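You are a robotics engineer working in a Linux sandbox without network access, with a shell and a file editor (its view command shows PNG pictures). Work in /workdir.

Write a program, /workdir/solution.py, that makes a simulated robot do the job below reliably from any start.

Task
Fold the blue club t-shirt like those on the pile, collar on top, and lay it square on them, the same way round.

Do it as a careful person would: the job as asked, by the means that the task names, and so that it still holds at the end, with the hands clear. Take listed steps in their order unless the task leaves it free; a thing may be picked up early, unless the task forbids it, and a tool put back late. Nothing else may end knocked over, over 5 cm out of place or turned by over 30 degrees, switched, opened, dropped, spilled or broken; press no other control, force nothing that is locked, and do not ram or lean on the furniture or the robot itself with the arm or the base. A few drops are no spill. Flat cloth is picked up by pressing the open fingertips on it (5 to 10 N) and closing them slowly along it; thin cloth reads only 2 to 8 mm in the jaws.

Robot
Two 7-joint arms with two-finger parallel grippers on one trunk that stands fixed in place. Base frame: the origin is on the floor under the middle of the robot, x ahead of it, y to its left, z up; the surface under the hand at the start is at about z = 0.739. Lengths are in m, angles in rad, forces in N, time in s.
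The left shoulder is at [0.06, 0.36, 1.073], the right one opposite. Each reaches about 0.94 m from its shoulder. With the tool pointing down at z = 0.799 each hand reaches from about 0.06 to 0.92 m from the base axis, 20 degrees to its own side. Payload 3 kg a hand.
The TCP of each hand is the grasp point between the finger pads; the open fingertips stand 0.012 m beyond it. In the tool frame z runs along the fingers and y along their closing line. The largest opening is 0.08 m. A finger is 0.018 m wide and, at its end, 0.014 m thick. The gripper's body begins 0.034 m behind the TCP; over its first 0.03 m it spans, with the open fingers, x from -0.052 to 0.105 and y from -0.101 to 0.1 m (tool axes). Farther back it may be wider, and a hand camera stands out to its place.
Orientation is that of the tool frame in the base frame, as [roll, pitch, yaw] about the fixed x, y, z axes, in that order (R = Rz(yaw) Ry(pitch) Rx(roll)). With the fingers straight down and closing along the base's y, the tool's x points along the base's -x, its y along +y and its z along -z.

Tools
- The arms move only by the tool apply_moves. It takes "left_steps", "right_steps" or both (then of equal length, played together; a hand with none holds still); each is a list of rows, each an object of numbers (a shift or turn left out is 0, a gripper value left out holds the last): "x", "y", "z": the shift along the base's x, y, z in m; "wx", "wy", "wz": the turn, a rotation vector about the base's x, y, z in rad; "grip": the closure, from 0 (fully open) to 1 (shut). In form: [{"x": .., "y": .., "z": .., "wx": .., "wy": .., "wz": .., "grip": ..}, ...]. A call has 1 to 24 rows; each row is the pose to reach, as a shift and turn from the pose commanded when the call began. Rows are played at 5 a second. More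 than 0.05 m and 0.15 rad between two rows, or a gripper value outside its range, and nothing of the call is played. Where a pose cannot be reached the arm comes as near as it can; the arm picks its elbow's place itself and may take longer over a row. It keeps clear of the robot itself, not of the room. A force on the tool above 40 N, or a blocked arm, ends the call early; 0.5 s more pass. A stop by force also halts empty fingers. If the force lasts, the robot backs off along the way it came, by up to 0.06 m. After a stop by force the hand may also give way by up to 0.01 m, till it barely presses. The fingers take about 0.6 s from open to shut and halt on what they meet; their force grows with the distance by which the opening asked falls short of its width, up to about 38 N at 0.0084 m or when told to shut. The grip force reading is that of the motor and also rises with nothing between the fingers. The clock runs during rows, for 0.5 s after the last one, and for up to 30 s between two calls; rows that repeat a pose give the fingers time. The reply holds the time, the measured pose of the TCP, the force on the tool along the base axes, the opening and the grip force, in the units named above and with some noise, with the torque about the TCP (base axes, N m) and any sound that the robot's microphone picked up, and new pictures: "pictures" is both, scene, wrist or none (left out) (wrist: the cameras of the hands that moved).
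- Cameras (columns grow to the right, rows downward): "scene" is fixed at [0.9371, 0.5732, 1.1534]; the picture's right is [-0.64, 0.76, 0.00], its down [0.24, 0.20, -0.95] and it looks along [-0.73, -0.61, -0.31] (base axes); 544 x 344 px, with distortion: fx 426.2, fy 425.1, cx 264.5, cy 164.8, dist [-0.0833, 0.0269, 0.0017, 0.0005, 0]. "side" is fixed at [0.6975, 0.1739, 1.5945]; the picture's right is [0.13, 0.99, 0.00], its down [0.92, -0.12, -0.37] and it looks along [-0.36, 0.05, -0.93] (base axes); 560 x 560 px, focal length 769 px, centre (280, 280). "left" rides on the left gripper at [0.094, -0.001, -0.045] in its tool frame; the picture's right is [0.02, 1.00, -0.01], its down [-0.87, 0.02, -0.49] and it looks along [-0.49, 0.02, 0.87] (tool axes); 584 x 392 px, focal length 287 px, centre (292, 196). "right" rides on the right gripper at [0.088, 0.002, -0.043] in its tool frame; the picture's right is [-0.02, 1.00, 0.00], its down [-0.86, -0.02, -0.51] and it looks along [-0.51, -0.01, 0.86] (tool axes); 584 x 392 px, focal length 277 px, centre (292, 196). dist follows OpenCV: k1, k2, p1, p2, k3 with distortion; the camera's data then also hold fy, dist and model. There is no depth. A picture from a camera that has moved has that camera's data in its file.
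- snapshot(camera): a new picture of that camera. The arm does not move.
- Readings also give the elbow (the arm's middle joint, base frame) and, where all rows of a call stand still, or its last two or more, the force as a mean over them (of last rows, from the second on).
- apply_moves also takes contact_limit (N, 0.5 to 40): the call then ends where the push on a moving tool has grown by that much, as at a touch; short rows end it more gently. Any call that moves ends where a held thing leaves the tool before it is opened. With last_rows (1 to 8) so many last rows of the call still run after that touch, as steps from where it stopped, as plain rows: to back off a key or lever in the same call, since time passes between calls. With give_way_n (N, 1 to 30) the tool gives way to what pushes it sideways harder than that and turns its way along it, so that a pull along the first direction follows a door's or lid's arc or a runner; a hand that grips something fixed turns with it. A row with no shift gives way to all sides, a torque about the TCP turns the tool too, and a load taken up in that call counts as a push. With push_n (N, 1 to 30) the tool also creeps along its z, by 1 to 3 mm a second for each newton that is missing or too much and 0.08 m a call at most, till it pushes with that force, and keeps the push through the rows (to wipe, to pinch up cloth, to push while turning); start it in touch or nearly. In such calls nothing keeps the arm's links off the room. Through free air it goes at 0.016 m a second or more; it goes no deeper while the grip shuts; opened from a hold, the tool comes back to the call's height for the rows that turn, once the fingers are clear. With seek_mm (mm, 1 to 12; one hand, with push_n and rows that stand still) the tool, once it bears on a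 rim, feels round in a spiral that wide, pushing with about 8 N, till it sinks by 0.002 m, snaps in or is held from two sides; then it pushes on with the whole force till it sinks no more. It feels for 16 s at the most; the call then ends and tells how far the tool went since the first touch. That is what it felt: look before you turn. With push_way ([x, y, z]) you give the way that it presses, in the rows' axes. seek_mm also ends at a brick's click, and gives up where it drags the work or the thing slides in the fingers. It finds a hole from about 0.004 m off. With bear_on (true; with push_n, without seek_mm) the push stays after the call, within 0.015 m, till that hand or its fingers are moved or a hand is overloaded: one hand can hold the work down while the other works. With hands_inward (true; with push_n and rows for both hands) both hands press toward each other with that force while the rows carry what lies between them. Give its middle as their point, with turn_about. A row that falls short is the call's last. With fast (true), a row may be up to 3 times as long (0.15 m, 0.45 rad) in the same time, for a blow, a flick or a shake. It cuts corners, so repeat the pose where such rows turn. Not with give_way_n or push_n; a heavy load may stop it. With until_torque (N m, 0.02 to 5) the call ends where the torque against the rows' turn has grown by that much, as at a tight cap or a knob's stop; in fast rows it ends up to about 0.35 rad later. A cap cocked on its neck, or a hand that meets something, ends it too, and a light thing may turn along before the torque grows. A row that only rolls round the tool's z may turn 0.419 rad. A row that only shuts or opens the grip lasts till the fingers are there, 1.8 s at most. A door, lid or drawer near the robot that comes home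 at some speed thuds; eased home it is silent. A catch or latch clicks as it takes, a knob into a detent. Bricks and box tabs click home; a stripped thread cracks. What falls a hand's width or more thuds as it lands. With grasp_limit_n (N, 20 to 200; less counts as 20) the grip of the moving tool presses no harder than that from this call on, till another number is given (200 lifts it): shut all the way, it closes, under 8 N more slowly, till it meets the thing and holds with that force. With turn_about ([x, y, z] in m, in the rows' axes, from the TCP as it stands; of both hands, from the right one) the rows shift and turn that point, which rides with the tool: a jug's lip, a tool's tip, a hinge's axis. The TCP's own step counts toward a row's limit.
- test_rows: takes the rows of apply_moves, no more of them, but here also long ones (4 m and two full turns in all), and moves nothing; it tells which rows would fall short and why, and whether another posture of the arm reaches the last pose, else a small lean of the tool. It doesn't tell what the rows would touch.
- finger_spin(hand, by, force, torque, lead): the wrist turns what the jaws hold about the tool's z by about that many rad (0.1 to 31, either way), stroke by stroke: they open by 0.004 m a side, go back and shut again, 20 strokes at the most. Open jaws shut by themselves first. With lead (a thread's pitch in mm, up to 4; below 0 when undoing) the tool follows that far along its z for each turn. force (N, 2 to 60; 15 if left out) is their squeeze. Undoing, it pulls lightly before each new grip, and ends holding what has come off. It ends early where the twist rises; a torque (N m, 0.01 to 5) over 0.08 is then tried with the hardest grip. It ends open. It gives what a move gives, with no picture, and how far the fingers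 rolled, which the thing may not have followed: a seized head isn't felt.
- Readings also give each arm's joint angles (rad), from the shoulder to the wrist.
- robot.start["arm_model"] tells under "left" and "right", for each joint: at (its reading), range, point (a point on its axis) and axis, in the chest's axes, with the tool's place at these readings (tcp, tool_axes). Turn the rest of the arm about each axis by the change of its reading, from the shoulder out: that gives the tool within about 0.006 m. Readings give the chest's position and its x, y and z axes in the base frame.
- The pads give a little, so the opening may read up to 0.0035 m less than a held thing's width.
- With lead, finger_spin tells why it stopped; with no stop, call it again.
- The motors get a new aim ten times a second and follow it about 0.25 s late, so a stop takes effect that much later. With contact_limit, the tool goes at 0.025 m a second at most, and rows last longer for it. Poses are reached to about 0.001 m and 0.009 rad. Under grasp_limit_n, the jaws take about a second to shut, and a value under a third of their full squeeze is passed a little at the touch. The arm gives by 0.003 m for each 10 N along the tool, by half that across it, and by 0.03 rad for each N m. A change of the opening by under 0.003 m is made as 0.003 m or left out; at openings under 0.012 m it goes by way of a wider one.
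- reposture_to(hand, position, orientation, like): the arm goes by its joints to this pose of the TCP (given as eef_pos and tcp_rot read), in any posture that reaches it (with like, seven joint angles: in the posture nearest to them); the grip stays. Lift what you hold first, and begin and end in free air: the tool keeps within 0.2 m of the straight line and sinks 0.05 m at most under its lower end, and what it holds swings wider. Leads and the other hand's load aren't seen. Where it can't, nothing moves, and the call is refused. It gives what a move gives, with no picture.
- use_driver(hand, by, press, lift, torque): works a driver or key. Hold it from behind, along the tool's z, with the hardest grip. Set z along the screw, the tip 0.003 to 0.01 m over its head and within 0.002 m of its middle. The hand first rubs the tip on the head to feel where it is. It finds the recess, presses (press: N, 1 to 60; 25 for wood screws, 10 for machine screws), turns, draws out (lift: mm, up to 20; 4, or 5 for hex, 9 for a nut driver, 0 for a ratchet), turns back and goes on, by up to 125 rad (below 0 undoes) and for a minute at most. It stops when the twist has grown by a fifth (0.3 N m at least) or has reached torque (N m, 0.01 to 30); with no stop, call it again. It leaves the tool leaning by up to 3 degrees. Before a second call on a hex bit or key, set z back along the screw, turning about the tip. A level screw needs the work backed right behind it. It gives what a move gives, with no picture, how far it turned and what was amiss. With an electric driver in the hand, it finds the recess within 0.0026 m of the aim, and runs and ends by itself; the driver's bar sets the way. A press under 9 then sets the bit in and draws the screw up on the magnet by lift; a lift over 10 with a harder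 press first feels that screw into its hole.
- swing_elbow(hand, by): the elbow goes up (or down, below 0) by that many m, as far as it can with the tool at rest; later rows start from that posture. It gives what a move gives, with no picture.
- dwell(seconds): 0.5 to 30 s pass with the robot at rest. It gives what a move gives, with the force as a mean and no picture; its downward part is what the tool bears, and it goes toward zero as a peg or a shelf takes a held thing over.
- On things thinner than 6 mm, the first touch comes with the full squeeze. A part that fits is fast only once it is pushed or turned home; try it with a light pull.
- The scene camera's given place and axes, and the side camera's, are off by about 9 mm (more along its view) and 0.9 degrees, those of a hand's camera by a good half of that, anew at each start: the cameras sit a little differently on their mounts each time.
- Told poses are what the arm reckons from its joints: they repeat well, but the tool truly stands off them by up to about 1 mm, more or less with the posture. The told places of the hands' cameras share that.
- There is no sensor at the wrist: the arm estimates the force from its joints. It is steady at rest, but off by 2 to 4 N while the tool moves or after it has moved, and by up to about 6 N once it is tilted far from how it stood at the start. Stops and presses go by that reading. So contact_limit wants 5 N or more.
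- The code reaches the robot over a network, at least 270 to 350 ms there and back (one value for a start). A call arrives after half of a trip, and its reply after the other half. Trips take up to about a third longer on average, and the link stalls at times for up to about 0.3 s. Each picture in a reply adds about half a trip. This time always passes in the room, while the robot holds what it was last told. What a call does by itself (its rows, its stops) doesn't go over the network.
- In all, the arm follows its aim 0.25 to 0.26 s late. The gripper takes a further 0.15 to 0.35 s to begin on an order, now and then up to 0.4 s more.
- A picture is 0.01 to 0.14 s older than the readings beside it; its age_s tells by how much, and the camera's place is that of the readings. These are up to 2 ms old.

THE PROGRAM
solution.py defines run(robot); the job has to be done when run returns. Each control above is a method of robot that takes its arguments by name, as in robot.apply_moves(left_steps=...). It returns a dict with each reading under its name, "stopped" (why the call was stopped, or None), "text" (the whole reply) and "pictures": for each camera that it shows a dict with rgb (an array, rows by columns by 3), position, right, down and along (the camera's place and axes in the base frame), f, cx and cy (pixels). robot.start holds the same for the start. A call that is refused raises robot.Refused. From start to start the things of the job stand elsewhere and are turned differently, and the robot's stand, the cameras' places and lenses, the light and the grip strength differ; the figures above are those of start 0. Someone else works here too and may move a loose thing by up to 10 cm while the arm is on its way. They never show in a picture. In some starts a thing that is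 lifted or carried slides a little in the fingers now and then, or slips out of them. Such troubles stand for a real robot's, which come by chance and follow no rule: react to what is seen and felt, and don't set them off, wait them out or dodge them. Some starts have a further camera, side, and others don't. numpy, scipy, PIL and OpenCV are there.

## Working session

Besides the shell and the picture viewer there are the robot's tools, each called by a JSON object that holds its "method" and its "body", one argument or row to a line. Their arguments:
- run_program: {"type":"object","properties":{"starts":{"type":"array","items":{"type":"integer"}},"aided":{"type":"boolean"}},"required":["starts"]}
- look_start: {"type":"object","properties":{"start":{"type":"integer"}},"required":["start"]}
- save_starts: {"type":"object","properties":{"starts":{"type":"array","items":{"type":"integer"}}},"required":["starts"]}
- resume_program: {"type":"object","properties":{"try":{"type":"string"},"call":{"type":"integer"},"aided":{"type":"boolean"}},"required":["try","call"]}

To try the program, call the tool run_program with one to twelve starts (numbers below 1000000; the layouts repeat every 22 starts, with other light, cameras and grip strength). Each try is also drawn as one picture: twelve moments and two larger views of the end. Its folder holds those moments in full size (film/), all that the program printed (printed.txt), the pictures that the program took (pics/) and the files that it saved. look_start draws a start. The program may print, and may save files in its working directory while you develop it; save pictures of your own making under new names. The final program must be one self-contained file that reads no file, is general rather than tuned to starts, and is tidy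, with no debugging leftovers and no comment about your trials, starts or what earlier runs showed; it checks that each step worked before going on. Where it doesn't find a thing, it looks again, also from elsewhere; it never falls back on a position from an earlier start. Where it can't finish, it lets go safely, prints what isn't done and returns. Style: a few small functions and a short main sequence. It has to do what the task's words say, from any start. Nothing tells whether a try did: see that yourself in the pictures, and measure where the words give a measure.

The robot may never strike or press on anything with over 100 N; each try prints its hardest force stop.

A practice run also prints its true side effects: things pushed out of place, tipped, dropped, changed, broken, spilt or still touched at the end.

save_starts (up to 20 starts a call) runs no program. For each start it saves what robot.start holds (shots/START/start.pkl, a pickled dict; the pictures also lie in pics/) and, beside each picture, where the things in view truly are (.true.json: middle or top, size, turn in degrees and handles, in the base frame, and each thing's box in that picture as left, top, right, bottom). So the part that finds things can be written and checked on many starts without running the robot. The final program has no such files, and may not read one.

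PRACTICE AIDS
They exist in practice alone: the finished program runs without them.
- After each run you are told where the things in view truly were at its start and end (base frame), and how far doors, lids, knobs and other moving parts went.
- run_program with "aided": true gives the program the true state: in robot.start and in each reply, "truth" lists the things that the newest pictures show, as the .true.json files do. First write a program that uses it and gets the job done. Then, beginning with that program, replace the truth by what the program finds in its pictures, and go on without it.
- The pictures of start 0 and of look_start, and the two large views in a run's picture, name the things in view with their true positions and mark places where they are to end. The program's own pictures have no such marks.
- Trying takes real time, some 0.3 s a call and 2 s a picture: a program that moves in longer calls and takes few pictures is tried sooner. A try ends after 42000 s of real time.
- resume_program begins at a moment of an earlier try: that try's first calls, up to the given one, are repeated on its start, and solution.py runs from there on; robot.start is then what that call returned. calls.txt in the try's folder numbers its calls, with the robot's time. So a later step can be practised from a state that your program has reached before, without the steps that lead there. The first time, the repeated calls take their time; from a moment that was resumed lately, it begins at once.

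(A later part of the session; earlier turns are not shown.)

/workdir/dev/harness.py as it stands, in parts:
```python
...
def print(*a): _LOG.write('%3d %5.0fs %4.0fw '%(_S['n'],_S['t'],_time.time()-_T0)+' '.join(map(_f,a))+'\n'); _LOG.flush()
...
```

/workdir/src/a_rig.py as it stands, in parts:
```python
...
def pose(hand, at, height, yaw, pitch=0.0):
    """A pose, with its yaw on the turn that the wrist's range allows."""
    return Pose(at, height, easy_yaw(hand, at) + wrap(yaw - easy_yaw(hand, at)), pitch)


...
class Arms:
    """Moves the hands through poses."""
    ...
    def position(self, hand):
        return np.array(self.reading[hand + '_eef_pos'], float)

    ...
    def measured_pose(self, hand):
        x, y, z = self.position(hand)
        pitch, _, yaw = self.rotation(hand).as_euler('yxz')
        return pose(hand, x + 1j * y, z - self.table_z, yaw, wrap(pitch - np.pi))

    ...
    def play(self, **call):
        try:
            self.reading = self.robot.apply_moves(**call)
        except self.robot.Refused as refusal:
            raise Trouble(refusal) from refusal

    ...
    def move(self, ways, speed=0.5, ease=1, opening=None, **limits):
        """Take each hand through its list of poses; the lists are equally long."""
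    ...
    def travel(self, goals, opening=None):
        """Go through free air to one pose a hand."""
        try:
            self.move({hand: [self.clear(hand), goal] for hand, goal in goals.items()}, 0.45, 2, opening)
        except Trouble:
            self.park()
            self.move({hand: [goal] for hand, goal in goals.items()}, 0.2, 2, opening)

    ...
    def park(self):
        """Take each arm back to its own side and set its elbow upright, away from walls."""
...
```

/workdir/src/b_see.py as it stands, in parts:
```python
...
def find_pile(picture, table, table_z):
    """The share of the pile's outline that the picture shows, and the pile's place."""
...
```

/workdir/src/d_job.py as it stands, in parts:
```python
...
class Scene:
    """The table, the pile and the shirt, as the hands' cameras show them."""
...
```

```bash
cd /workdir && cat src/d_job.py
```

```text
# ---------------------------------------------------------------- looking

SURVEY = ((0.46, 0.28, 0.62, 0.0, 0.4), (0.56, 0.2, 0.38, 1.3, 0.1), (0.66, 0.25, 0.62, 3.0, 0.55))


class Scene:
    """The table, the pile and the shirt, as the hands' cameras show them."""

    def __init__(self, arms):
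        self.arms = arms
        shots = [(hand, arms.robot.start['pictures'][hand]) for hand in HANDS]
        self.camera_tilt = {hand: np.arccos(arms.rotation(hand).inv().apply(picture['along'])[2])
                            for hand, picture in shots}
        arms.park()
        for x, y, height, yaw, pitch in SURVEY:
            arms.travel({hand: pose(hand, x + 1j * y * SIDE[hand], height, -yaw * SIDE[hand], pitch)
                         for hand in HANDS}, 0.08)
            shots += [(hand, self.snapshot(hand)) for hand in HANDS]
        self.errors, table_z = calibrate(shots)
        wide = [corrected(picture, self.errors[hand]) for hand, picture in shots[2:4] + shots[6:]]
        self.map_table(wide, table_z)
        self.map_table(wide, self.touch_table())
        self.pile = self.home = self.find_pile([GRID[part].mean() for part in blobs(self.cloth, 0.01)], wide)
        loose = self.cloth & (outside(GRID, self.pile) > 0.06)
        self.shirt_at = GRID[loose].mean() if loose.any() else self.table.spots()[0]

    def snapshot(self, hand):
        return self.arms.robot.snapshot(camera=hand)['pictures'][hand]

    def map_table(self, pictures, table_z):
        self.arms.set_table(table_z)
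        views = [top_view(picture, table_z) for picture in pictures]
        self.table = Table(views)
        self.cloth = np.any([self.table.cloth_in(view) for view in views], 0)

    def touch_table(self):
        """The table's height, felt at a bare place."""
        room, bare = Room(self.table), covers(distance_from(self.cloth), SPOTS)
        costs = {hand: room.grasp(hand, SPOTS) + room.near_idle(hand, SPOTS) + over(0.16 - bare, 0.02)
                 + over(0.1 - self.table.from_edges(SPOTS), 0.02) + over(0.6 - abs(SPOTS - SHOULDER[hand]), 0.1)
                 for hand in HANDS}
        hand = min(HANDS, key=lambda h: costs[h].min())
        at = SPOTS[costs[hand].argmin()]
        above = pose(hand, at, CLEAR_HEIGHT, easy_yaw(hand, at))
        self.arms.park()
        self.arms.travel({hand: above}, 0.04)
        self.arms.move({hand: [above._replace(height=0.03)]}, 0.1)
        self.arms.press([hand], 20)
        return self.arms.position(hand)[2] - FINGERTIP

    def picture_of(self, at, height):
        """A picture from straight above a place, or as nearly so as an arm reaches."""
        hand = min(HANDS, key=lambda h: abs(at - SHOULDER[h]))
        out = at - SHOULDER[hand]
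        radius = np.clip(abs(out) - 0.055, 0.36, 0.7)
        pitch = self.camera_tilt[hand] + np.arctan2(abs(out) - 0.055 - radius, height + 0.085)
        eye = pose(hand, SHOULDER[hand] + radius * unit(out), height, np.angle(-out), pitch)
        self.arms.park()
        self.arms.travel({hand: eye}, 0.08)
        return corrected(self.snapshot(hand), self.errors[hand])

    def find_pile(self, guesses, pictures=()):
        """The pile's place, from a picture taken right above it."""
        def found(picture):
            return find_pile(picture, self.table, self.arms.table_z)

        hints = sorted(map(found, pictures), key=lambda hint: -hint[0])
        for at in [pile.at for _, pile in hints[:1] if pile] + guesses + self.table.spots():
            share, pile = found(self.picture_of(at, 0.4))
            if pile and abs(pile.at - at) > 0.1:
                share, pile = found(self.picture_of(pile.at, 0.4))
            if share > 0.55:
                return pile
        raise Trouble('the pile was not found')

    def follow_pile(self):
        """Look at the pile again. Where somebody else has put it is where it belongs now."""
        share, pile = find_pile(self.picture_of(self.pile.at, 0.4), self.table, self.arms.table_z)
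        if share > 0.7:
            if abs(pile.at - self.pile.at) > 0.03:
                self.home = Place(self.home.at + pile.at - self.pile.at, self.home.way * pile.way / self.pile.way)
            self.pile = pile

    def stacked_neatly(self):
        return lies_square(self.picture_of(self.pile.at, 0.5), self.table, self.arms.table_z, self.pile)

    def find_shirt(self):
        """The shirt, or None if it is nowhere beside the pile."""
        for at in [self.shirt_at] + self.table.spots():
            for last in (False, True):
                picture = self.picture_of(at, 0.58)
                view = top_view(picture, self.arms.table_z + 0.008)
                off_pile = np.minimum(outside(GRID, self.pile), outside(
                    parallax(picture, GRID, self.arms.table_z, self.arms.table_z + PILE_HEIGHT), self.pile))
                parts = blobs(morph(self.table.cloth_in(view) & (off_pile > 0.015), cv2.MORPH_OPEN, 0.01), 0.01)
                if not parts:
                    break
                at = self.shirt_at = GRID[parts[0]].mean()
                if last or not np.isnan(view[morph(parts[0], cv2.MORPH_DILATE, 0.08)]).any():
                    return Shirt(view, parts[0])
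        return None

    def astray(self, pile):
        return over(abs(pile.at - self.home.at), 0.01) + over(abs(pile.way - self.home.way), 0.1)

    def room(self):
        return Room(self.table, self.pile)


# ---------------------------------------------------------------- handling

def push_pile(scene, goal_cost, shirt=None):
    """Slide the pile nearer to a goal with two fingertips; False if no push would help."""
    arms = scene.arms
    from_shirt = distance_from(shirt.mask) if shirt else np.ones(GRID.shape)
    for hand, poses, after in plan_pushes(scene.table, scene.pile, goal_cost, from_shirt, not shirt):
        before, *pushing, behind = poses
        above = before._replace(height=CLEAR_HEIGHT)
        arms.park()
        if arms.can({hand: [above, before, *pushing]}):
            arms.travel({hand: above}, 0.08)
            arms.move({hand: [before._replace(height=0.075)]}, 0.15)
            arms.move({hand: [before]}, 0.05, contact_limit=10)
            try:
                arms.move({hand: pushing}, 0.1)
                arms.move({hand: [behind]}, 0.1)
            finally:
                scene.pile = scene.find_pile([after.at])
            return True
    return False


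def make_room(scene, shirt):
    """Slide the pile aside if it stands where the shirt has to be spread; tell whether it was."""
    def cost(pile):
        aside = np.sign(scene.home.at.imag) * pile.at.imag
        return over(0.51 - aside, 0.06) + over(0.55 - pile.at.real, 0.08) + scene.astray(pile) / 1000

    return abs(scene.pile.at - 0.68) < 0.42 and push_pile(scene, cost, shirt)


def draw_out(scene, hand):
    """Let the shirt hang from one hand, lay it down lengthwise and tell where it was let go."""
    end, back = plan_trail(scene.room(), hand, scene.arms.pose[hand].at, 0.56)
    stations = [(scene.arms.pose[hand].at, 0.4), (end + 0.56 * back, 0.64), (end + 0.53 * back, 0.55), (end, 0.035)]
    scene.shirt_at = end + 0.26 * back
    poses = [pose(hand, at, height, easy_yaw(hand, at)) for at, height in stations]
    scene.arms.move({hand: poses[:2]}, 0.3, 3)
    scene.arms.move({hand: poses[2:]}, 0.28, 2)
    scene.arms.let_go([hand], 0)
    return [end]


def pick_corner(scene, shirt, let_go):
    """Take the shirt by a sharp corner, far from where it was last held; tell by which hand."""
    worth = sum(8 * abs(shirt.ring - at) for at in let_go if len(let_go) == 1) - shirt.angle
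    costs = {hand: 0.3 * scene.room().grasp(hand, shirt.grips) + Room.near_idle(hand, shirt.grips) - worth
             + sum(3 * (abs(shirt.grips - at) < 0.02) for at in scene.arms.misses) for hand in HANDS}
    hand = min(HANDS, key=lambda h: costs[h].min() + 0.3 * abs(shirt.grips[costs[h].argmin()] - SHOULDER[h]))
    at = shirt.grips[costs[hand].argmin()]
    scene.arms.park()
    scene.arms.pinch({hand: scene.arms.pinch_pose(hand, at, easy_yaw(hand, at), 0.0)}, 0.05)
    return hand


def pick_off_pile(scene):
    """Take a shirt that lies badly on the pile by a shoulder; tell by which hand."""
    hand = min(HANDS, key=lambda h: abs(abs(scene.pile.at - SHOULDER[h]) - 0.58))
    at = scene.pile.at + scene.pile.way * (0.06 + 0.055j) * 1j ** len(scene.arms.misses)
    low = scene.arms.pinch_pose(hand, at, easy_yaw(hand, at), 0.0)
    scene.arms.park()
    scene.arms.pinch({hand: low._replace(height=low.height + PILE_HEIGHT + 0.01)}, 0.04)
    return hand


def corner_pairs(scene, shirt, let_go):
    """Pairs of corners to spread the shirt by, best first."""
    def cost(pair):
        grips = shirt.grips[list(pair)]
        armpit = 1 - covers(shirt.mask, np.linspace(*grips)).mean()
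        return min(shirt.hem_misfit(pair), 6) + 4 * armpit + min(0.1 * scene.room().either_grasps(*grips), 2)

    def double_area(three):
        a, b, c = shirt.ring[list(three)]
        return abs(((b - a) * (c - a).conjugate()).imag)

    pairs = [pair for pair in shirt.pairs() if shirt.hem_misfit(pair) < (4 if shirt.area > 0.095 else 2)]
    if len(let_go) == 1:
        pairs += sorted((pair for pair in shirt.pairs() if shirt.apart(pair) > 0.5), key=shirt.apart)[-1:]
    elif len(let_go) == 2 and len(shirt.corners) > 2:
        three = max(itertools.combinations(shirt.corners, 3), key=double_area)
        pairs += [pair for pair in itertools.combinations(three, 2) if double_area(three) > 0.11
                  and abs(shirt.ring[list(pair), None] - let_go).min(1).max() > 0.13]
    return sorted(pairs, key=cost)


def side_fold_plans(scene):
    return {(hand, side): plan_side_folds(scene.room(), scene.home, hand, side) for hand in HANDS for side in (1, -1)}


def spread(scene, shirt, pair):
    """Hang the shirt by two corners and lay it flat; tell where it was let go, if it could be reached."""
    room, grips = scene.room(), shirt.grips[list(pair)]
    left, right = min((grips, grips[::-1]), key=lambda g: room.grasps(*g))
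    hold, senses, strips = Hold(scene.arms, left, right, -0.12), (1, -1), None
    if shirt.hem_misfit(pair) < 4:
        as_it_lies = np.sign(((left - right) / (shirt.middle - hold.middle)).imag)
        senses, strips = (as_it_lies if shirt.face_up else -as_it_lies,), side_fold_plans(scene)
    lay, span = hold.first_possible(plan_lays(room, hold.span, senses, strips)), hold.span
    if not lay:
        return []
    scene.arms.pinch(hold.pinches, 0.04)
    hold.go(hold.lifting(lay), 0.3, 3)
    hold.tauten(SHIRT_WIDTH - 0.026 if strips and shirt.area > 0.095 else 0.55)
    if hold.span > span + 0.04:
        lay = hold.first_possible(plan_lays(room, hold.span, (1, -1))) or lay
        hold.go(hold.lifting(lay), 0.3, 3)
    scene.shirt_at = lay.at + 0.17 * lay.back
    hold.lay_down(lay, 0.2)
    return [lay.at + side * lay.line * hold.span / 2 for side in (1, -1)]


def fold_sides(scene, shirt, hem):
    """Fold both sides of the spread shirt under; False if the hands cannot take it where it lies."""
    options = []
    for (hand, side), lays in side_fold_plans(scene).items():
        fold = 0.5j * side * STRIP_WIDTH
        grips = shirt.logo.at + shirt.logo.way * (0.063 + fold), hem.at + hem.way * (0.028 + fold)
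        options.append((scene.room().side_grasps(hand, *grips) + lays[0][0], grips[::SIDE[hand]], lays))
    for _, grips, lays in sorted(options, key=lambda option: option[0])[:2]:
        hold = Hold(scene.arms, *grips, 0.0)
        lay = hold.first_possible(lay for _, lay in lays)
        if lay:
            scene.arms.pinch(hold.pinches, 0.034)
            hold.go(hold.lifting(lay), 0.22, 3)
            hold.tauten(LOGO_FROM_HEM + 0.043)
            scene.shirt_at = lay.at + 0.1 * lay.back
            hold.go(hold.laying(lay._replace(path=SIDES_OUT)), 0.15, 1)
            hold.lay_down(lay._replace(path=SIDES_BACK), 0.15)
            return True
    return False


def halve_onto_pile(scene, shirt):
    """Take the strip across its middle, so that it hangs doubled, and lay it on the pile."""
    grips = edge_grips(*shirt.strip(), scene.home)

    def awkward(pile):
        return lay_on_cost(scene.table, pile) + sum(Room(scene.table, pile).near_pile(at, 0.13) for at in grips)

    def cost(pile):
        return awkward(pile) + scene.astray(pile) / 300

    for enough in (3, 6, 9, 12):
        if awkward(scene.pile) > enough:
            push_pile(scene, cost, shirt)
    shirt = scene.find_shirt()
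    strip = shirt and shirt.strip()
    hold = strip and Hold(scene.arms, *edge_grips(*strip, scene.home), -0.2)
    lay = hold and hold.first_possible([lay_on(scene.pile)])
    if lay:
        scene.arms.pinch(hold.pinches, 0.05)
        hold.go(hold.lifting(lay), 0.2, 3)
        hold.lay_down(lay, 0.15)
    return bool(lay)


def put_down(scene):
    """After a step that failed: lay down what a hand still holds, and tell where it was let go."""
    arms = scene.arms
    for hand in filter(arms.holds, HANDS):
        arms.move({other(hand): [arms.pose[other(hand)]] * 4}, 0.2, opening=0.05)
        try:
            arms.travel({other(hand): rest_pose(other(hand))})
            return draw_out(scene, hand)
        except Trouble:
            arms.park()
            return draw_out(scene, hand)
    return []


def unfold(scene, shirt, let_go, by_two):
    """Bring the shirt one step nearer to lying flat; tell where it was let go."""
    for pair in corner_pairs(scene, shirt, let_go) if by_two else []:
        spread_at = spread(scene, shirt, pair)
        if spread_at:
            return spread_at
    return draw_out(scene, pick_corner(scene, shirt, let_go))


def fold_onto_pile(scene):
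    """Look at the shirt and do what brings it on, until it has been laid on the pile."""
    let_go, two_handed, troubles = [], 0, 0
    for _ in range(45):
        try:
            scene.follow_pile()
            shirt = scene.find_shirt()
            if not shirt:
                let_go = draw_out(scene, pick_off_pile(scene))
                continue
            if shirt.strip() and halve_onto_pile(scene, shirt):
                return
            if make_room(scene, shirt):
                continue
            hem = shirt.open_hem()
            two_handed = 0 if len(let_go) == 1 else two_handed + 1
            if hem and fold_sides(scene, shirt, hem):
                let_go = []
            else:
                let_go = unfold(scene, shirt, let_go, two_handed < 8 and troubles < 2)
            troubles = 0
        except Trouble as trouble:
            let_go, troubles = put_down(scene) or let_go, troubles + 1
            if troubles > 6:
                raise
            print('Trying again:', trouble)
    raise Trouble('it would not lie flat')


def fold_neatly(scene):
    """Fold the shirt onto the pile, and once more if it does not lie square."""
    for _ in range(3):
        fold_onto_pile(scene)
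        if scene.stacked_neatly():
            return
    raise Trouble('it does not lie square')


def return_pile(scene):
    """Slide the pile back to where it stood."""
    for _ in range(6):
        try:
            if scene.astray(scene.pile) < 6 or not push_pile(scene, scene.astray):
                break
        except Trouble:
            scene.follow_pile()
    if scene.astray(scene.pile) > 16:
        raise Trouble('no push would take it there')


def run(robot):
    arms = Arms(robot)
    try:
        scene = Scene(arms)
        for step, undone in ((fold_neatly, 'The shirt is not neatly on the pile:'),
                             (return_pile, 'The pile is not back in its place:')):
            try:
                step(scene)
            except Trouble as trouble:
                print(undone, trouble)
        arms.park()
    except Trouble as trouble:
        print('The job is not done:', trouble)
```

```bash
cd /workdir && cat dev/build.py dev/harness.py dev/e19.py dev/e17.py dev/x.sh dev/last.sh; ls runs | tail -30
```

```text
import sys,base64,zlib
src=''.join(open(f'/workdir/src/{f}.py').read() for f in ('a_rig','b_see','c_plan','d_job'))
a=sys.argv[1:]
if a[:1]!=['final']:
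    src+=open('/workdir/dev/harness.py').read()
    if len(a)>=2:
        blob=base64.b64encode(zlib.compress(open(f'/workdir/runs/{a[0]}/state{int(a[1]):03d}.pkl','rb').read())).decode()
        src+=f"def main(robot): experiment(_resumed(robot,{blob!r},{int(a[1])}))\ndef experiment(scene): fold_neatly(scene); return_pile(scene)\n"
    if len(a) in (1,3): src+=open(a[-1]).read()
open('/workdir/solution.py','w').write(src); compile(src,'s','exec')


# ================= development harness
import time as _time, pickle as _pickle, traceback as _tb, base64 as _b64, zlib as _zlib
_LOG=open('log.txt','w'); _J=open('joints.txt','w'); _T0=_time.time(); _S=dict(n=0,t=0,k=0,truth=None,scene=None,pic=None)
def _f(x):
    if isinstance(x,(complex,np.complexfloating)): return '(%.3f,%.3f)'%(x.real,x.imag)
    if isinstance(x,(float,np.floating)): return '%.3f'%x
    if isinstance(x,Place): return 'P[%s %.0f]'%(_f(x.at),np.degrees(np.angle(x.way)))
    if isinstance(x,Lay): return 'Lay[%s line %.0f back %.0f %s]'%(_f(x.at),np.degrees(np.angle(x.line/1j)),np.degrees(np.angle(x.back)),_f(x.path[0]))
    if isinstance(x,(list,tuple)): return '['+' '.join(map(_f,x))+']'
    if isinstance(x,dict): return '{'+' '.join(str(k)[0]+':'+_f(v) for k,v in x.items())+'}'
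    return str(x)
def print(*a): _LOG.write('%3d %5.0fs %4.0fw '%(_S['n'],_S['t'],_time.time()-_T0)+' '.join(map(_f,a))+'\n'); _LOG.flush()
class _Robot:
    def __init__(s,r): s.r=r; s.start=r.start; s.Refused=r.Refused
    def __getattr__(s,name):
        def call(**kw):
            _S['n']+=1
            if _time.time()-_T0>WALL and name=='snapshot': raise RuntimeError('wall limit')
            try: r=getattr(s.r,name)(**kw)
            except s.r.Refused as e: print('REFUSED',name,str(e)[:200]); raise
            _S['t']=r.get('t',_S['t'])
            if r.get('truth'): _S['truth']=r['truth']
            if 'left_joint angles' in r and name!='snapshot':
                _J.write('%3d %5.1f '%(_S['n'],_S['t'])+' | '.join(' '.join('%6.3f'%v for v in r[h+'_eef_pos'])+' q '+' '.join('%5.2f'%v for v in r[h+'_joint angles'])+' F '+' '.join('%3.0f'%v for v in r[h+'_force'])+' w %4.1f'%(1000*r[h+'_width']) for h in HANDS)+'\n'); _J.flush()
            if r.get('stopped'): print('   stopped:',r['stopped'][:150])
            for l in r['text'].split('\n'):
                if 'fall short' in l or 'out of reach' in l: print('   short:',name,l[:260])
            return r
        return call
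def _wrap(owner,name,show):
    get=(lambda:globals()[name]) if owner is None else (lambda:getattr(owner,name))
    fn=get()
    def w(*a,**k):
        if owner is None: print('>',name)
        try: r=fn(*a,**k)
        except Trouble:
            if name=='pinch': show(None,*a)
            raise
        show(r,*a); return r
    if owner is None: globals()[name]=w
    else: setattr(owner,name,w)
def _state():
    s=_S['scene']
    if hasattr(s,'shirt_at'): _pickle.dump(dict(errors=s.errors,tilt=s.camera_tilt,table=s.table.__dict__,pile=tuple(s.pile),home=tuple(s.home),shirt_at=s.shirt_at,z=s.arms.table_z),open('state%03d.pkl'%_S['n'],'wb'))
def _pic(r,s,*a): _S['pic']=r; _S['scene']=s
def _save(tag,**k):
    s=_S['scene']; _pickle.dump(dict(pic=_S['pic'],truth=_S['truth'],z=s.arms.table_z,table=s.table.__dict__,pile=tuple(getattr(s,'pile',())),**k),open('look%03d_%s.pkl'%(_S['n'],tag),'wb')); _state()
def _shirt(r,s):
    if r is None: return print('NO SHIRT')
    t=[t for t in _S['truth'] or [] if 'own_corners' in t]
    print('SHIRT',r.middle,'area',r.area,'up',r.face_up,'hem',min([r.hem_misfit(p) for p in r.pairs()]+[99.]),'long',max([r.apart(p) for p in r.pairs()]+[0.]),'open',r.open_hem(),'strip',r.strip(),t and t[0]['lies_open']); _save('shirt',at=r.middle,corners=r.ring[r.corners])
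def _pile(r,s,*a):
    print('PILE',r,'true',[Place(complex(*t['centre'][:2]),np.exp(1j*np.radians(t['yaw']+90))) for t in _S['truth'] or [] if t['name'].startswith('fold')],'z',s.arms.table_z); s.pile=r; _save('pile',at=r.at)
def _hands(a): return {h:[a.reading[h+'_width']*1000,a.reading[h+'_grasp_force']] for h in HANDS}
def _side(a,tag):
    if SIDE_PICS: cv2.imwrite('side%03d_%s.png'%(_S['n'],tag),a.robot.snapshot(camera='scene')['pictures']['scene']['rgb'][...,::-1])
SIDE_PICS=False; WALL=5500
def _neat(r,s):
    v=top_view(_S['pic'],s.arms.table_z+0.057); _save('stack_pile',at=s.pile.at)
    cv2.imwrite('side%03d_stack.png'%_S['n'],s.arms.robot.snapshot(camera='scene')['pictures']['scene']['rgb'][...,::-1])
    for b in blobs(s.table.cloth_in(v),0.035)[:1]:
        g=(outline(b)-s.pile.at)/s.pile.way; print('STACK',r,g.real.min(),g.real.max(),g.imag.min(),g.imag.max(),'W',[np.ptp(g.imag[abs(g.real-x)<0.01]) for x in (-0.09,-0.03,0.03,0.085)],'fill',b.sum()*CELL**2/np.prod(cv2.minAreaRect(np.c_[g.real,g.imag].astype('f4'))[1]),[Place((l.at-s.pile.at)/s.pile.way,l.way/s.pile.way) for l in logos(v,b)],[t['top_z']-s.arms.table_z for t in _S['truth'] or [] if 'top_z' in t])
_wrap(Scene,'stacked_neatly',_neat)
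_wrap(Scene,'picture_of',_pic); _wrap(Scene,'find_shirt',_shirt); _wrap(Scene,'find_pile',_pile)
_wrap(Arms,'pinch',lambda r,a,p,*o:print('  pinch',p,_hands(a),[a.pose[h].height-0.015 for h in p]))
_wrap(Hold,'first_possible',lambda r,h,l:print('  lay',r,'span',h.span))
_wrap(Hold,'tauten',lambda r,h,l:(print('  taut',h.span,_hands(h.arms)),_side(h.arms,'hang')))
for _n in ('push_pile','draw_out','spread','fold_sides','halve_onto_pile','put_down','pick_off_pile','return_pile'): _wrap(None,_n,lambda r,*a:print('  =',r))
_rp=return_pile
def return_pile(s):
    _rp(s); print('astray',s.astray(s.pile)); s.stacked_neatly()
_run=run
def _resumed(robot,blob,n):
    d=_pickle.loads(_zlib.decompress(_b64.b64decode(blob))); _S['n']=n
    arms=Arms(robot); arms.set_table(d['z']); s=Scene.__new__(Scene); s.arms=arms; s.errors=d['errors']; s.camera_tilt=d.get('tilt',dict.fromkeys(HANDS,.52))
    s.table=Table.__new__(Table); s.table.__dict__=d['table']; s.pile=Place(*d['pile']); s.home=Place(*d['home']); s.shirt_at=d['shirt_at']; return s
def run(robot):
    try: main(_Robot(robot))
    except Exception: print(_tb.format_exc())
    print('END')
def main(robot): _run(robot)
def main(robot):
    arms=Arms(robot); scene=Scene(arms)
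    for rep,(dy,pitch,rise) in enumerate(((-1,0.5,0),(1,0.5,0),(-1,0.5,0.02),(1,0.5,0.02),(-1,0.5,-0.01),(1,0.05,-0.02))):
        p=scene.pile; h=1j*p.way*dy; at=p.at-h*(0.116); P=lambda s:pose('right',at+h*s,0.019+rise*max(s,0),np.angle(-h),pitch)
        arms.park(); arms.travel({'right':P(-.03)._replace(height=.13)},0.08); o=[]
        try:
            arms.move({'right':[P(-.03)]},0.08)
            for s in np.arange(0.04,0.17,0.04):
                arms.move({'right':[P(s)]},0.1); f=arms.reading['right_force']; o.append('(%.0f %.0f)'%((complex(*f[:2])/h).real,f[2]))
                if np.linalg.norm(f)>18: break
        except Trouble as t: o.append(str(t)[40:90])
        print('PUSH',dy,pitch,rise,' '.join(o)); arms.move({'right':[arms.pose['right']._replace(at=arms.pose['right'].at-.03*h)]},0.1)
        scene.pile=scene.find_pile([p.at+.16*h])
INSET=0.045; OPEN=0.05; PITCH=-0.36; BACK=0.0; LIFT=0.2; DOWN=0.15; PATH=HALVING_PATH; DSPAN=0
def corners(tag,scene):
    r=scene.arms.robot.snapshot(camera='scene'); cv2.imwrite('side%03d_%s.png'%(_S['n'],tag),r['pictures']['scene']['rgb'][...,::-1])
    for t in r['truth']:
        if 'own_corners' in t: c=np.array(t['own_corners']); print(tag,'hem',np.linalg.norm(c[0]-c[1]),'sleeves',np.linalg.norm(c[2]-c[3]),'z',list(c[:,2]-scene.arms.table_z),t['neck'][2]-scene.arms.table_z)
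def experiment(scene):
    shirt=scene.find_shirt(); strip,width=shirt.strip(); corners('strip',scene)
    hold=Hold(scene.arms,*edge_grips(strip,width+0.04-2*INSET,scene.home),PITCH)
    lay=lay_on(scene.pile); lay=hold.first_possible([lay._replace(at=lay.at-BACK*lay.back,path=PATH)])
    scene.arms.pinch(hold.pinches,OPEN); hold.span+=DSPAN
    hold.go(hold.lifting(lay),LIFT,3); corners('hang',scene)
    hold.lay_down(lay,DOWN); scene.stacked_neatly(); corners('laid',scene)
# usage: x.sh RUN CALL exp.py "VAR=..;VAR=.."
cd /workdir; (cat $3; echo "$4") > /tmp/exp.py; python3 dev/build.py $1 $2 /tmp/exp.py
cd /workdir; d=$(ls -d runs/* | tail -1); grep -vE "SHIRT|  lay |END" $d/log.txt | sed -E 's/^ *[0-9]+ +[0-9]+s +[0-9]+w//; s/pinch \{[^}]*\}/pinch/' | cut -c1-260 | head -${1:-9}
026_start1
026_start11
026_start19
026_start2
026_start21
026_start4
026_start5
026_start6
026_start7
026_start8
026_start9
027_start7
028_start7
029_start7
030_start7
031_start7
032_start10
032_start12
032_start13
032_start14
032_start15
032_start16
032_start17
032_start18
032_start20
032_start28
032_start3
032_start33
033_start28
033_start3
```

```bash
cd /workdir && cat runs/033_start3/log.txt | cut -c1-220; cat runs/033_start28/log.txt | cut -c1-220; tail -30 runs/033_start3/joints.txt | cut -d'|' -f2; cat runs/033_start3/printed.txt | head
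```

```text
 21    42s   27w PILE P[(0.562,-0.419) 4] true [P[(0.563,-0.418) 5] P[(0.577,-0.421) 2]] z 0.737
 27    54s   36w    stopped: stopped in row 2 (right hand): the force on the tool passed its limit at 40 N (the readings are from after the stop); the commanded pose is now the me
 27    54s   36w PUSH -1 0.500 0 (-4 6) (-8 12)  on the tool passed its limit at 40 N (the reading
 32    62s   40w PILE P[(0.562,-0.504) -1] true [P[(0.561,-0.503) 1] P[(0.572,-0.505) -1]] z 0.737
 37    74s   49w PUSH 1 0.500 0 (-6 5) (-10 15)
 38    75s   50w    stopped: stopped in row 2 (right hand): the force on the tool passed its limit at 40 N (the readings are from after the stop); the commanded pose is now the me
 38    75s   50w Traceback (most recent call last):
  File "solution.py", line 1329, in run
    try: main(_Robot(robot))
         ~~~~^^^^^^^^^^^^^^^
  File "solution.py", line 1344, in main
    print('PUSH',dy,pitch,rise,' '.join(o)); arms.move({'right':[arms.pose['right']._replace(at=arms.pose['right'].at-.03*h)]},0.1)
                                             ~~~~~~~~~^^^^^^^^^^^^^^^^^^^^^^^^^^^^^^^^^^^^^^^^^^^^^^^^^^^^^^^^^^^^^^^^^^^^^^^^^^^^^
  File "solution.py", line 230, in move
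    raise Trouble(self.reading['stopped'] or 'an arm fell short')
<run_path>.Trouble: stopped in row 2 (right hand): the force on the tool passed its limit at 40 N (the readings are from after the stop); the commanded pose is now the measured one

 38    75s   50w END
 22    48s   31w PILE P[(0.521,-0.388) 9] true [P[(0.522,-0.387) 11] P[(0.534,-0.392) 8]] z 0.747
 29    61s   40w PUSH -1 0.500 0 (-1 0) (-1 -0) (-0 1) (-3 4)
 34    69s   45w PILE P[(0.542,-0.542) 5] true [P[(0.543,-0.541) 6] P[(0.556,-0.543) 4]] z 0.747
 39    82s   54w PUSH 1 0.500 0 (-5 8) (-11 17)
 40    84s   55w    stopped: stopped in row 2 (right hand): the force on the tool passed its limit at 40 N (the readings are from after the stop); the commanded pose is now the me
 40    84s   55w Traceback (most recent call last):
  File "solution.py", line 1329, in run
    try: main(_Robot(robot))
         ~~~~^^^^^^^^^^^^^^^
  File "solution.py", line 1344, in main
    print('PUSH',dy,pitch,rise,' '.join(o)); arms.move({'right':[arms.pose['right']._replace(at=arms.pose['right'].at-.03*h)]},0.1)
                                             ~~~~~~~~~^^^^^^^^^^^^^^^^^^^^^^^^^^^^^^^^^^^^^^^^^^^^^^^^^^^^^^^^^^^^^^^^^^^^^^^^^^^^^
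  File "solution.py", line 230, in move
    raise Trouble(self.reading['stopped'] or 'an arm fell short')
<run_path>.Trouble: stopped in row 2 (right hand): the force on the tool passed its limit at 40 N (the readings are from after the stop); the commanded pose is now the measured one

 40    84s   55w END
  0.380 -0.330  1.093 q  0.11 -0.75 -0.01  2.69 -0.01  1.20 -1.47 F   1   0   0 w 80.0
  0.380 -0.330  1.093 q  0.11 -0.75 -0.01  2.69 -0.01  1.20 -1.46 F  -1   0   0 w 80.0
  0.460 -0.281  1.363 q -0.21 -0.06  0.34  1.32  0.09  2.28  0.17 F  -1  -1  -1 w 80.0
  0.559 -0.199  1.124 q -0.04 -0.07  0.37  2.00 -0.06  1.27 -0.96 F   0  -0   0 w 80.0
  0.661 -0.251  1.363 q -0.04 -0.10  0.25  1.61 -0.18  1.11 -2.74 F  -1   2  -0 w 80.0
  0.380 -0.330  1.092 q  0.10 -0.75 -0.01  2.69 -0.01  1.20 -1.47 F   0   0  -1 w 80.0
  0.380 -0.330  1.092 q  0.10 -0.75 -0.01  2.69 -0.01  1.20 -1.47 F  -0   1  -1 w 80.0
  0.380 -0.330  1.092 q  0.10 -0.75 -0.01  2.69 -0.01  1.20 -1.47 F  -0   0  -1 w 80.0
  0.379 -0.330  1.092 q  0.10 -0.75 -0.01  2.69 -0.01  1.20 -1.47 F  -0  -0   0 w 80.0
  0.379 -0.330  1.092 q  0.10 -0.75 -0.01  2.69 -0.01  1.20 -1.47 F  -0  -0   1 w 80.0
  0.380 -0.330  1.092 q  0.10 -0.75 -0.01  2.69 -0.01  1.20 -1.47 F  -0   0   1 w 80.0
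  0.380 -0.330  1.092 q  0.10 -0.75 -0.01  2.69 -0.01  1.20 -1.47 F  -1  -0   0 w 80.0
  0.380 -0.330  1.087 q  0.10 -0.74 -0.01  2.70 -0.01  1.19 -1.47 F  -1   0   1 w 80.0
  0.513 -0.412  1.137 q  0.32 -0.63 -0.44  2.65 -0.51  0.54 -2.78 F   0   2   1 w 80.0
  0.380 -0.330  1.087 q  0.12 -0.75 -0.02  2.70 -0.02  1.19 -1.46 F   1  -1   0 w 80.0
  0.553 -0.273  0.867 q  0.08  0.29  0.22  2.27 -0.75  0.88 -0.77 F   0  -0   1 w 80.0
  0.553 -0.273  0.756 q  0.13  0.56  0.14  2.20 -0.94  0.73 -0.56 F   1  -1   2 w 80.0
  0.558 -0.343  0.758 q  0.04  0.54  0.07  2.24 -1.00  0.65 -0.64 F   0   4   6 w 79.9
  0.561 -0.380  0.759 q  0.01  0.53  0.03  2.25 -1.04  0.62 -0.67 F   1   8  12 w 79.9
  0.561 -0.389  0.758 q -0.00  0.54  0.02  2.24 -1.04  0.61 -0.68 F   0   1   1 w 80.0
  0.559 -0.359  0.758 q  0.04  0.53  0.05  2.24 -1.02  0.64 -0.64 F   1  -1  -0 w 80.0
  0.559 -0.359  0.937 q -0.01  0.10  0.14  2.34 -0.70  0.87 -1.00 F   1  -0  -1 w 80.0
  0.380 -0.330  1.087 q  0.10 -0.75 -0.01  2.70 -0.01  1.19 -1.46 F   2  -0  -1 w 80.0
  0.522 -0.557  1.137 q  0.17 -0.49 -0.57  2.52 -0.53  0.52 -2.77 F   0   1  -0 w 80.0
  0.380 -0.330  1.087 q  0.10 -0.74 -0.00  2.70 -0.01  1.19 -1.47 F   1  -0  -0 w 80.0
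  0.560 -0.651  0.867 q -0.54  0.53 -0.10  1.85  0.50  1.13  0.64 F  -1   1  -2 w 80.0
  0.560 -0.649  0.756 q -0.58  0.75 -0.05  1.81  0.55  0.96  0.56 F  -1   1  -1 w 80.0
  0.562 -0.582  0.759 q -0.51  0.66 -0.01  1.97  0.61  0.85  0.58 F  -2  -6   5 w 79.9
  0.563 -0.543  0.760 q -0.47  0.63  0.02  2.04  0.63  0.81  0.61 F  -2 -10  15 w 79.9
  0.560 -0.551  0.751 q -0.48  0.66  0.02  2.02  0.63  0.82  0.59 F  -0   1  -1 w 80.0
```

```bash
cd /workdir && grep -h -B3 -A3 "stopped" runs/032*/log.txt runs/026*/log.txt | cut -c1-220 | head -120
```

```text
441  1138s 4683w PILE P[(0.661,-0.560) 20] true [P[(0.663,-0.562) 19] P[(0.672,-0.560) 19]] z 0.747
441  1138s 4683w   = True
441  1138s 4683w > push_pile
447  1155s 4718w    stopped: stopped in row 14 (right hand): the force on the tool passed its limit at 40 N (the readings are from after the stop); the commanded pose is now the m
451  1164s 4730w PILE P[(0.596,-0.442) 14] true [P[(0.598,-0.441) 14] P[(0.612,-0.446) 14]] z 0.747
454  1170s 4734w > push_pile
465  1194s 4762w PILE P[(0.508,-0.457) 7] true [P[(0.511,-0.459) 6] P[(0.525,-0.465) 6]] z 0.747
465  1194s 4762w   = True
465  1194s 4762w > push_pile
471  1209s 4784w    stopped: stopped in row 6 (right hand): the force on the tool passed its limit at 40 N (the readings are from after the stop); the commanded pose is now the me
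475  1218s 4794w PILE P[(0.504,-0.411) 11] true [P[(0.508,-0.411) 10] P[(0.521,-0.417) 10]] z 0.747
478  1224s 4797w > push_pile
484  1240s 4824w    stopped: stopped in row 8 (right hand): the force on the tool passed its limit at 40 N (the readings are from after the stop); the commanded pose is now the me
488  1248s 4836w PILE P[(0.491,-0.334) 14] true [P[(0.495,-0.335) 13] P[(0.507,-0.339) 13]] z 0.747
491  1254s 4840w The pile is not back in its place: no push would take it there
492  1258s 4842w END
--
237   594s 2768w STACK True -0.114 0.135 -0.109 0.114 W [0.199 0.208 0.218 0.222] fill 0.913 [P[(0.033,-0.012) -1]] [0.077]
237   594s 2768w > return_pile
237   594s 2768w > push_pile
243   611s 2808w    stopped: stopped in row 12 (right hand): the force on the tool passed its limit at 40 N (the readings are from after the stop); the commanded pose is now the m
247   618s 2828w PILE P[(0.592,-0.341) -2] true [P[(0.586,-0.341) -1] P[(0.593,-0.341) -3]] z 0.737
250   624s 2832w > push_pile
261   646s 2862w PILE P[(0.582,-0.419) -1] true [P[(0.576,-0.416) -1] P[(0.583,-0.416) -2]] z 0.737
--
155   412s 1871w SHIRT (0.584,0.127) area 0.095 up True hem 15.430 long 0.501 open None strip [P[(0.580,0.122) 44] 0.199] 0.530
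155   412s 1871w > halve_onto_pile
155   412s 1871w > push_pile
161   428s 1884w    stopped: stopped in row 11 (right hand): the force on the tool passed its limit at 40 N (the readings are from after the stop); the commanded pose is now the m
165   435s 1889w PILE P[(0.587,-0.466) 14] true [P[(0.587,-0.465) 14] P[(0.591,-0.468) 15]] z 0.734
165   435s 1889w > put_down
165   435s 1889w   = []
165   435s 1889w Trying again: stopped in row 11 (right hand): the force on the tool passed its limit at 40 N (the readings are from after the stop); the commanded pose is now the measured one
171   448s 1897w SHIRT (0.583,0.126) area 0.095 up True hem 15.326 long 0.502 open None strip [P[(0.580,0.122) 44] 0.199] 0.530
171   448s 1897w > halve_onto_pile
171   448s 1897w > push_pile
--
423  1083s 5358w   pinch {l:[(0.751,0.427) 0.025 -1.658 -0.120] r:[(0.710,-0.041) 0.025 1.484 -0.120]} {l:[4.800 33.900] r:[4.000 33.800]} [0.013 0.014]
428  1092s 5431w   taut 0.550 {l:[4.400 33.400] r:[4.000 34.300]}
429  1092s 5435w   lay Lay[(0.880,-0.075) line 0 back 180 [0.330 0.420]] span 0.550
431  1099s 5506w    stopped: stopped in row 18 (right hand): the force on the tool passed its limit at 55 N (the readings are from after the stop); the commanded pose is now the m
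431  1099s 5506w > put_down
433  1105s 5570w > draw_out
436  1117s 5674w   = [(0.740,0.425)]
436  1117s 5674w   = [(0.740,0.425)]
436  1117s 5674w Trying again: stopped in row 18 (right hand): the force on the tool passed its limit at 55 N (the readings are from after the stop); the commanded pose is now the measured one
443  1133s 5685w SHIRT (0.762,0.172) area 0.063 up False hem 7.712 long 0.499 open None strip None 0.360
449  1155s 5815w   pinch {r:[(0.754,-0.034) 0.025 1.225 0.000]} {l:[79.600 0.100] r:[5.700 4.100]} [0.015]
449  1155s 5815w > draw_out
--
165   407s 2234w SHIRT (0.680,0.013) area 0.115 up False hem 6.437 long 0.549 open None strip None 0.650
165   407s 2234w > spread
167   411s 2237w   lay Lay[(0.800,0.000) line 0 back 180 [0.385 0.475]] span 0.495
171   422s 2292w    stopped: stopped in row 5 (left hand): the held thing left the tool; the commanded pose is now the measured one
172   423s 2308w   pinch {l:[(0.823,0.266) 0.025 -2.289 -0.090] r:[(0.494,-0.110) 0.025 0.853 -0.120]} {l:[4.000 22.800] r:[4.500 6.000]} [0.013 0.015]
176   431s 2381w   taut 0.514 {l:[4.000 23.300] r:[4.500 6.300]}
178   438s 2455w   = [(0.800,0.257) (0.800,-0.257)]
```

```bash
cd /workdir && cat > dev/e20.py <<'EOF'
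VARS=((-1,0.5,0,0.1,0.08),(1,0.5,0,0.1,0.08),(-1,0.5,0.03,0.1,0.08),(1,0.5,0.03,0.1,0.08),(-1,0.5,0,0.04,0.08),(1,0.5,0,0.04,0.08),(-1,0.05,0,0.1,0.08),(1,0.05,0,0.1,0.08),(-1,0.05,0.03,0.1,0.08),(1,0.05,0.03,0.1,0.08))
def main(robot):
    arms=Arms(robot); scene=Scene(arms)
    for rep,(dy,pitch,rise,speed,opening) in enumerate(VARS):
        p=scene.pile; h=1j*p.way*dy; at=p.at-h*(0.116); P=lambda s:pose('right',at+h*s,0.019,np.angle(-h),pitch)
        arms.park(); arms.travel({'right':P(-.03)._replace(height=.13)},opening); o=[]
        arms.move({'right':[P(-.03)]},0.08); z0=arms.position('right')[2]
        for k in range(5):
            n=int(round(0.04/speed*5))
            arms.play(right_steps=[dict(x=h.real*s,y=h.imag*s,z=rise*s) for s in np.linspace(0,0.04,n+1)[1:].tolist()])
            f=arms.reading['right_force']; o.append('(%.0f %.0f z%.1f)'%((complex(*f[:2])/h).real,f[2],1000*(arms.position('right')[2]-z0)))
            if arms.reading['stopped']: o.append('STOP'); break
            if np.linalg.norm(f)>25: break
        print('PUSH',dy,pitch,rise,speed,' '.join(o))
        arms.play(right_steps=[dict(x=-h.real*s,y=-h.imag*s,z=s) for s in (0.01,0.02,0.03)])
        arms.pose['right']=arms.measured_pose('right')
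        scene.pile=scene.find_pile([p.at+.16*h])
EOF
python3 dev/build.py dev/e20.py
```

```text
(no output)
```

{"method": "run_program", "body": {
  "starts": [3,28],
  "aided": true
}}

```text
start 3: the program ran to its end; ended at 285 s after 146 calls; force stops 5, the hardest at 40 N; side effects: club pile was pushed out of place; picture: runs/034_start3/film.png
truly, at the start (base frame, m): blue club t-shirt middle [0.656, -0.022, 0.766], its own corners (two of the hem, then the upper outer ends) [[0.59, 0.024, 0.737], [0.635, -0.045, 0.74], [0.614, -0.098, 0.737], [0.635, 0.08, 0.737]], the middle of its top edge [0.74, -0.08, 0.745], 18% lying open; folded club t-shirt middle [0.563, -0.418, 0.767], turned -85.0 degrees; folded club t-shirt middle [0.577, -0.421, 0.746], turned -88.0 degrees
truly, at the end (base frame, m): blue club t-shirt middle [0.656, -0.022, 0.766], its own corners (two of the hem, then the upper outer ends) [[0.59, 0.024, 0.737], [0.635, -0.045, 0.74], [0.614, -0.098, 0.737], [0.635, 0.08, 0.737]], the middle of its top edge [0.74, -0.08, 0.745], 18% lying open; folded club t-shirt middle [0.555, -0.296, 0.767], turned -82.0 degrees; folded club t-shirt middle [0.571, -0.295, 0.746], turned -82.0 degrees

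start 28: the program ran to its end; ended at 290 s after 150 calls; force stops 3, the hardest at 40 N; side effects: none; picture: runs/034_start28/film.png
truly, at the start (base frame, m): blue club t-shirt middle [0.559, -0.063, 0.777], its own corners (two of the hem, then the upper outer ends) [[0.494, -0.016, 0.749], [0.538, -0.086, 0.751], [0.517, -0.139, 0.748], [0.539, 0.04, 0.748]], the middle of its top edge [0.643, -0.121, 0.756], 18% lying open; folded club t-shirt middle [0.522, -0.387, 0.778], turned -79.0 degrees; folded club t-shirt middle [0.534, -0.392, 0.757], turned -82.0 degrees
truly, at the end (base frame, m): blue club t-shirt middle [0.559, -0.063, 0.777], its own corners (two of the hem, then the upper outer ends) [[0.494, -0.016, 0.749], [0.538, -0.086, 0.751], [0.517, -0.139, 0.748], [0.539, 0.04, 0.748]], the middle of its top edge [0.643, -0.121, 0.756], 18% lying open; folded club t-shirt middle [0.518, -0.394, 0.778], turned -76.0 degrees; folded club t-shirt middle [0.534, -0.396, 0.757], turned -76.0 degrees
```

```bash
cd /workdir && for d in runs/034*; do grep -E "PUSH|Trace|Error|Trouble" $d/log.txt | cut -c18-200; done
```

```text
PUSH -1 0.500 0 0.100 (-2 0 z0.4) (-0 0 z0.9) (-2 -0 z0.8) (-1 1 z1.0) (-2 1 z0.6)
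PUSH 1 0.500 0 0.100 (-3 1 z1.6) (-7 8 z4.5) (-1 0 z4.5) STOP
PUSH -1 0.500 0.030 0.100 (-1 1 z1.2) (-3 5 z3.5) (-1 1 z3.4) STOP
PUSH 1 0.500 0.030 0.100 (-2 0 z2.0) (-6 6 z4.9) (-6 7 z6.8) (-13 21 z13.6) (-1 3 z14.6) STOP
PUSH -1 0.500 0 0.040 (-1 1 z-0.1) (-1 1 z0.7) (-1 1 z0.2) (-1 -0 z0.6) (-1 1 z0.4)
PUSH 1 0.500 0 0.040 (-4 4 z1.3) (-9 9 z4.9) (-9 12 z4.7) (-7 11 z4.4) (-5 9 z4.2)
PUSH -1 0.050 0 0.100 (-1 0 z0.5) (-0 -0 z-0.2) (-1 -0 z0.1) (-1 -0 z0.0) (-0 0 z-0.2)
PUSH 1 0.050 0 0.100 (-1 -1 z-0.1) (-1 -0 z0.9) (-1 -0 z-0.4) (-1 -0 z0.0) (-2 -0 z-0.1)
PUSH -1 0.050 0.030 0.100 (-2 0 z1.3) (-0 -1 z2.7) (-1 1 z3.9) (0 -0 z5.1) (0 0 z6.3)
PUSH 1 0.050 0.030 0.100 (-2 -0 z2.3) (-1 0 z3.4) (-2 1 z3.8) (-2 0 z6.2) (-3 -0 z7.2)
PUSH -1 0.500 0 0.100 (-2 1 z1.4) (-0 -0 z2.7) STOP
PUSH 1 0.500 0 0.100 (-3 2 z1.9) (-5 6 z4.4) (1 -1 z4.2) STOP
PUSH -1 0.500 0.030 0.100 (-1 2 z1.6) (-4 6 z4.0) (-1 -1 z4.9) STOP
PUSH 1 0.500 0.030 0.100 (-2 -0 z1.9) (-5 3 z4.6) (-6 8 z6.7) (0 1 z11.8) STOP
PUSH -1 0.500 0 0.040 (-1 1 z-0.5) (-2 1 z-0.4) (-3 7 z1.7) (-5 8 z2.6) (1 -0 z2.1) STOP
PUSH 1 0.500 0 0.040 (-2 0 z1.9) (-4 8 z4.6) (-5 9 z4.1) (-4 7 z3.8) (-4 6 z3.7)
PUSH -1 0.050 0 0.100 (-0 -0 z0.2) (-2 0 z0.2) (-1 -0 z0.1) (-1 -1 z0.4) (-0 -1 z0.3)
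PUSH 1 0.050 0 0.100 (-2 -0 z-0.1) (-1 0 z0.5) (-1 -0 z-0.1) (-2 -0 z-0.1) (-1 1 z-0.7)
PUSH -1 0.050 0.030 0.100 (-1 -0 z1.0) (0 -0 z2.2) (-1 -1 z3.7) (-2 -0 z4.3) (-2 1 z5.7)
PUSH 1 0.050 0.030 0.100 (-2 -1 z1.0) (-2 -0 z2.2) (-3 0 z3.7) (-3 1 z4.8) (-2 14 z6.3)
```

```bash
cd /workdir && cat > dev/e20.py <<'EOF'
VARS=((0.3,0.0165),(0.3,0.021),(0.3,0.026),(0.5,0.026),(0.5,0.033),(0.5,0.0165),(0.2,0.019))
def main(robot):
    arms=Arms(robot); scene=Scene(arms)
    for pitch,height in VARS:
      for rep in range(2):
        p=scene.pile; dy=-1 if p.at.imag>-0.49 else 1; speed=0.1
        h=1j*p.way*dy; at=p.at-h*(0.116); P=lambda s:pose('right',at+h*s,height,np.angle(-h),pitch)
        arms.park(); arms.travel({'right':P(-.03)._replace(height=.13)},0.08); o=[]
        arms.move({'right':[P(-.03)]},0.08); z0=arms.position('right')[2]
        for k in range(5):
            n=int(round(0.04/speed*5))
            arms.play(right_steps=[dict(x=h.real*s,y=h.imag*s) for s in np.linspace(0,0.04,n+1)[1:].tolist()])
            f=arms.reading['right_force']; o.append('(%.0f %.0f z%.1f)'%((complex(*f[:2])/h).real,f[2],1000*(arms.position('right')[2]-z0)))
            if arms.reading['stopped']: o.append('STOP'); break
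            if np.linalg.norm(f)>25: break
        tip=complex(*arms.position('right')[:2])
        arms.play(right_steps=[dict(x=-h.real*s,y=-h.imag*s,z=s) for s in (0.01,0.02,0.03)])
        arms.pose['right']=arms.measured_pose('right')
        scene.pile=scene.find_pile([p.at+.16*h])
        print('PUSH',dy,pitch,height,' '.join(o),'gap',((scene.pile.at-tip)/h).real)
EOF
python3 dev/build.py dev/e20.py
```

```text
(no output)
```

{"method": "run_program", "body": {
  "starts": [3,28],
  "aided": true
}}

```text
start 3: the program ran to its end; ended at 386 s after 204 calls; force stops 8, the hardest at 42 N; side effects: club pile was pushed out of place; picture: runs/035_start3/film.png
truly, at the start (base frame, m): blue club t-shirt middle [0.656, -0.022, 0.766], its own corners (two of the hem, then the upper outer ends) [[0.59, 0.024, 0.737], [0.635, -0.045, 0.74], [0.614, -0.098, 0.737], [0.635, 0.08, 0.737]], the middle of its top edge [0.74, -0.08, 0.745], 18% lying open; folded club t-shirt middle [0.563, -0.418, 0.767], turned -85.0 degrees; folded club t-shirt middle [0.577, -0.421, 0.746], turned -88.0 degrees
truly, at the end (base frame, m): blue club t-shirt middle [0.656, -0.022, 0.766], its own corners (two of the hem, then the upper outer ends) [[0.59, 0.024, 0.737], [0.635, -0.045, 0.74], [0.614, -0.098, 0.737], [0.635, 0.08, 0.737]], the middle of its top edge [0.74, -0.08, 0.745], 18% lying open; folded club t-shirt middle [0.549, -0.529, 0.767], turned -115.0 degrees; folded club t-shirt middle [0.546, -0.527, 0.746], turned -114.0 degrees

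start 28: the program ran to its end; ended at 299 s after 154 calls; force stops 5, the hardest at 49 N; side effects: club pile was pushed out of place; club pile was pushed out of place; club pile is still touched; picture: runs/035_start28/film.png
truly, at the start (base frame, m): blue club t-shirt middle [0.559, -0.063, 0.777], its own corners (two of the hem, then the upper outer ends) [[0.494, -0.016, 0.749], [0.538, -0.086, 0.751], [0.517, -0.139, 0.748], [0.539, 0.04, 0.748]], the middle of its top edge [0.643, -0.121, 0.756], 18% lying open; folded club t-shirt middle [0.522, -0.387, 0.778], turned -79.0 degrees; folded club t-shirt middle [0.534, -0.392, 0.757], turned -82.0 degrees
truly, at the end (base frame, m): blue club t-shirt middle [0.559, -0.063, 0.777], its own corners (two of the hem, then the upper outer ends) [[0.494, -0.016, 0.749], [0.538, -0.086, 0.751], [0.517, -0.139, 0.748], [0.539, 0.04, 0.748]], the middle of its top edge [0.643, -0.121, 0.756], 18% lying open; folded club t-shirt middle [0.562, -0.544, 0.757], turned -93.0 degrees; folded club t-shirt middle [0.543, -0.487, 0.778], turned -95.0 degrees
```

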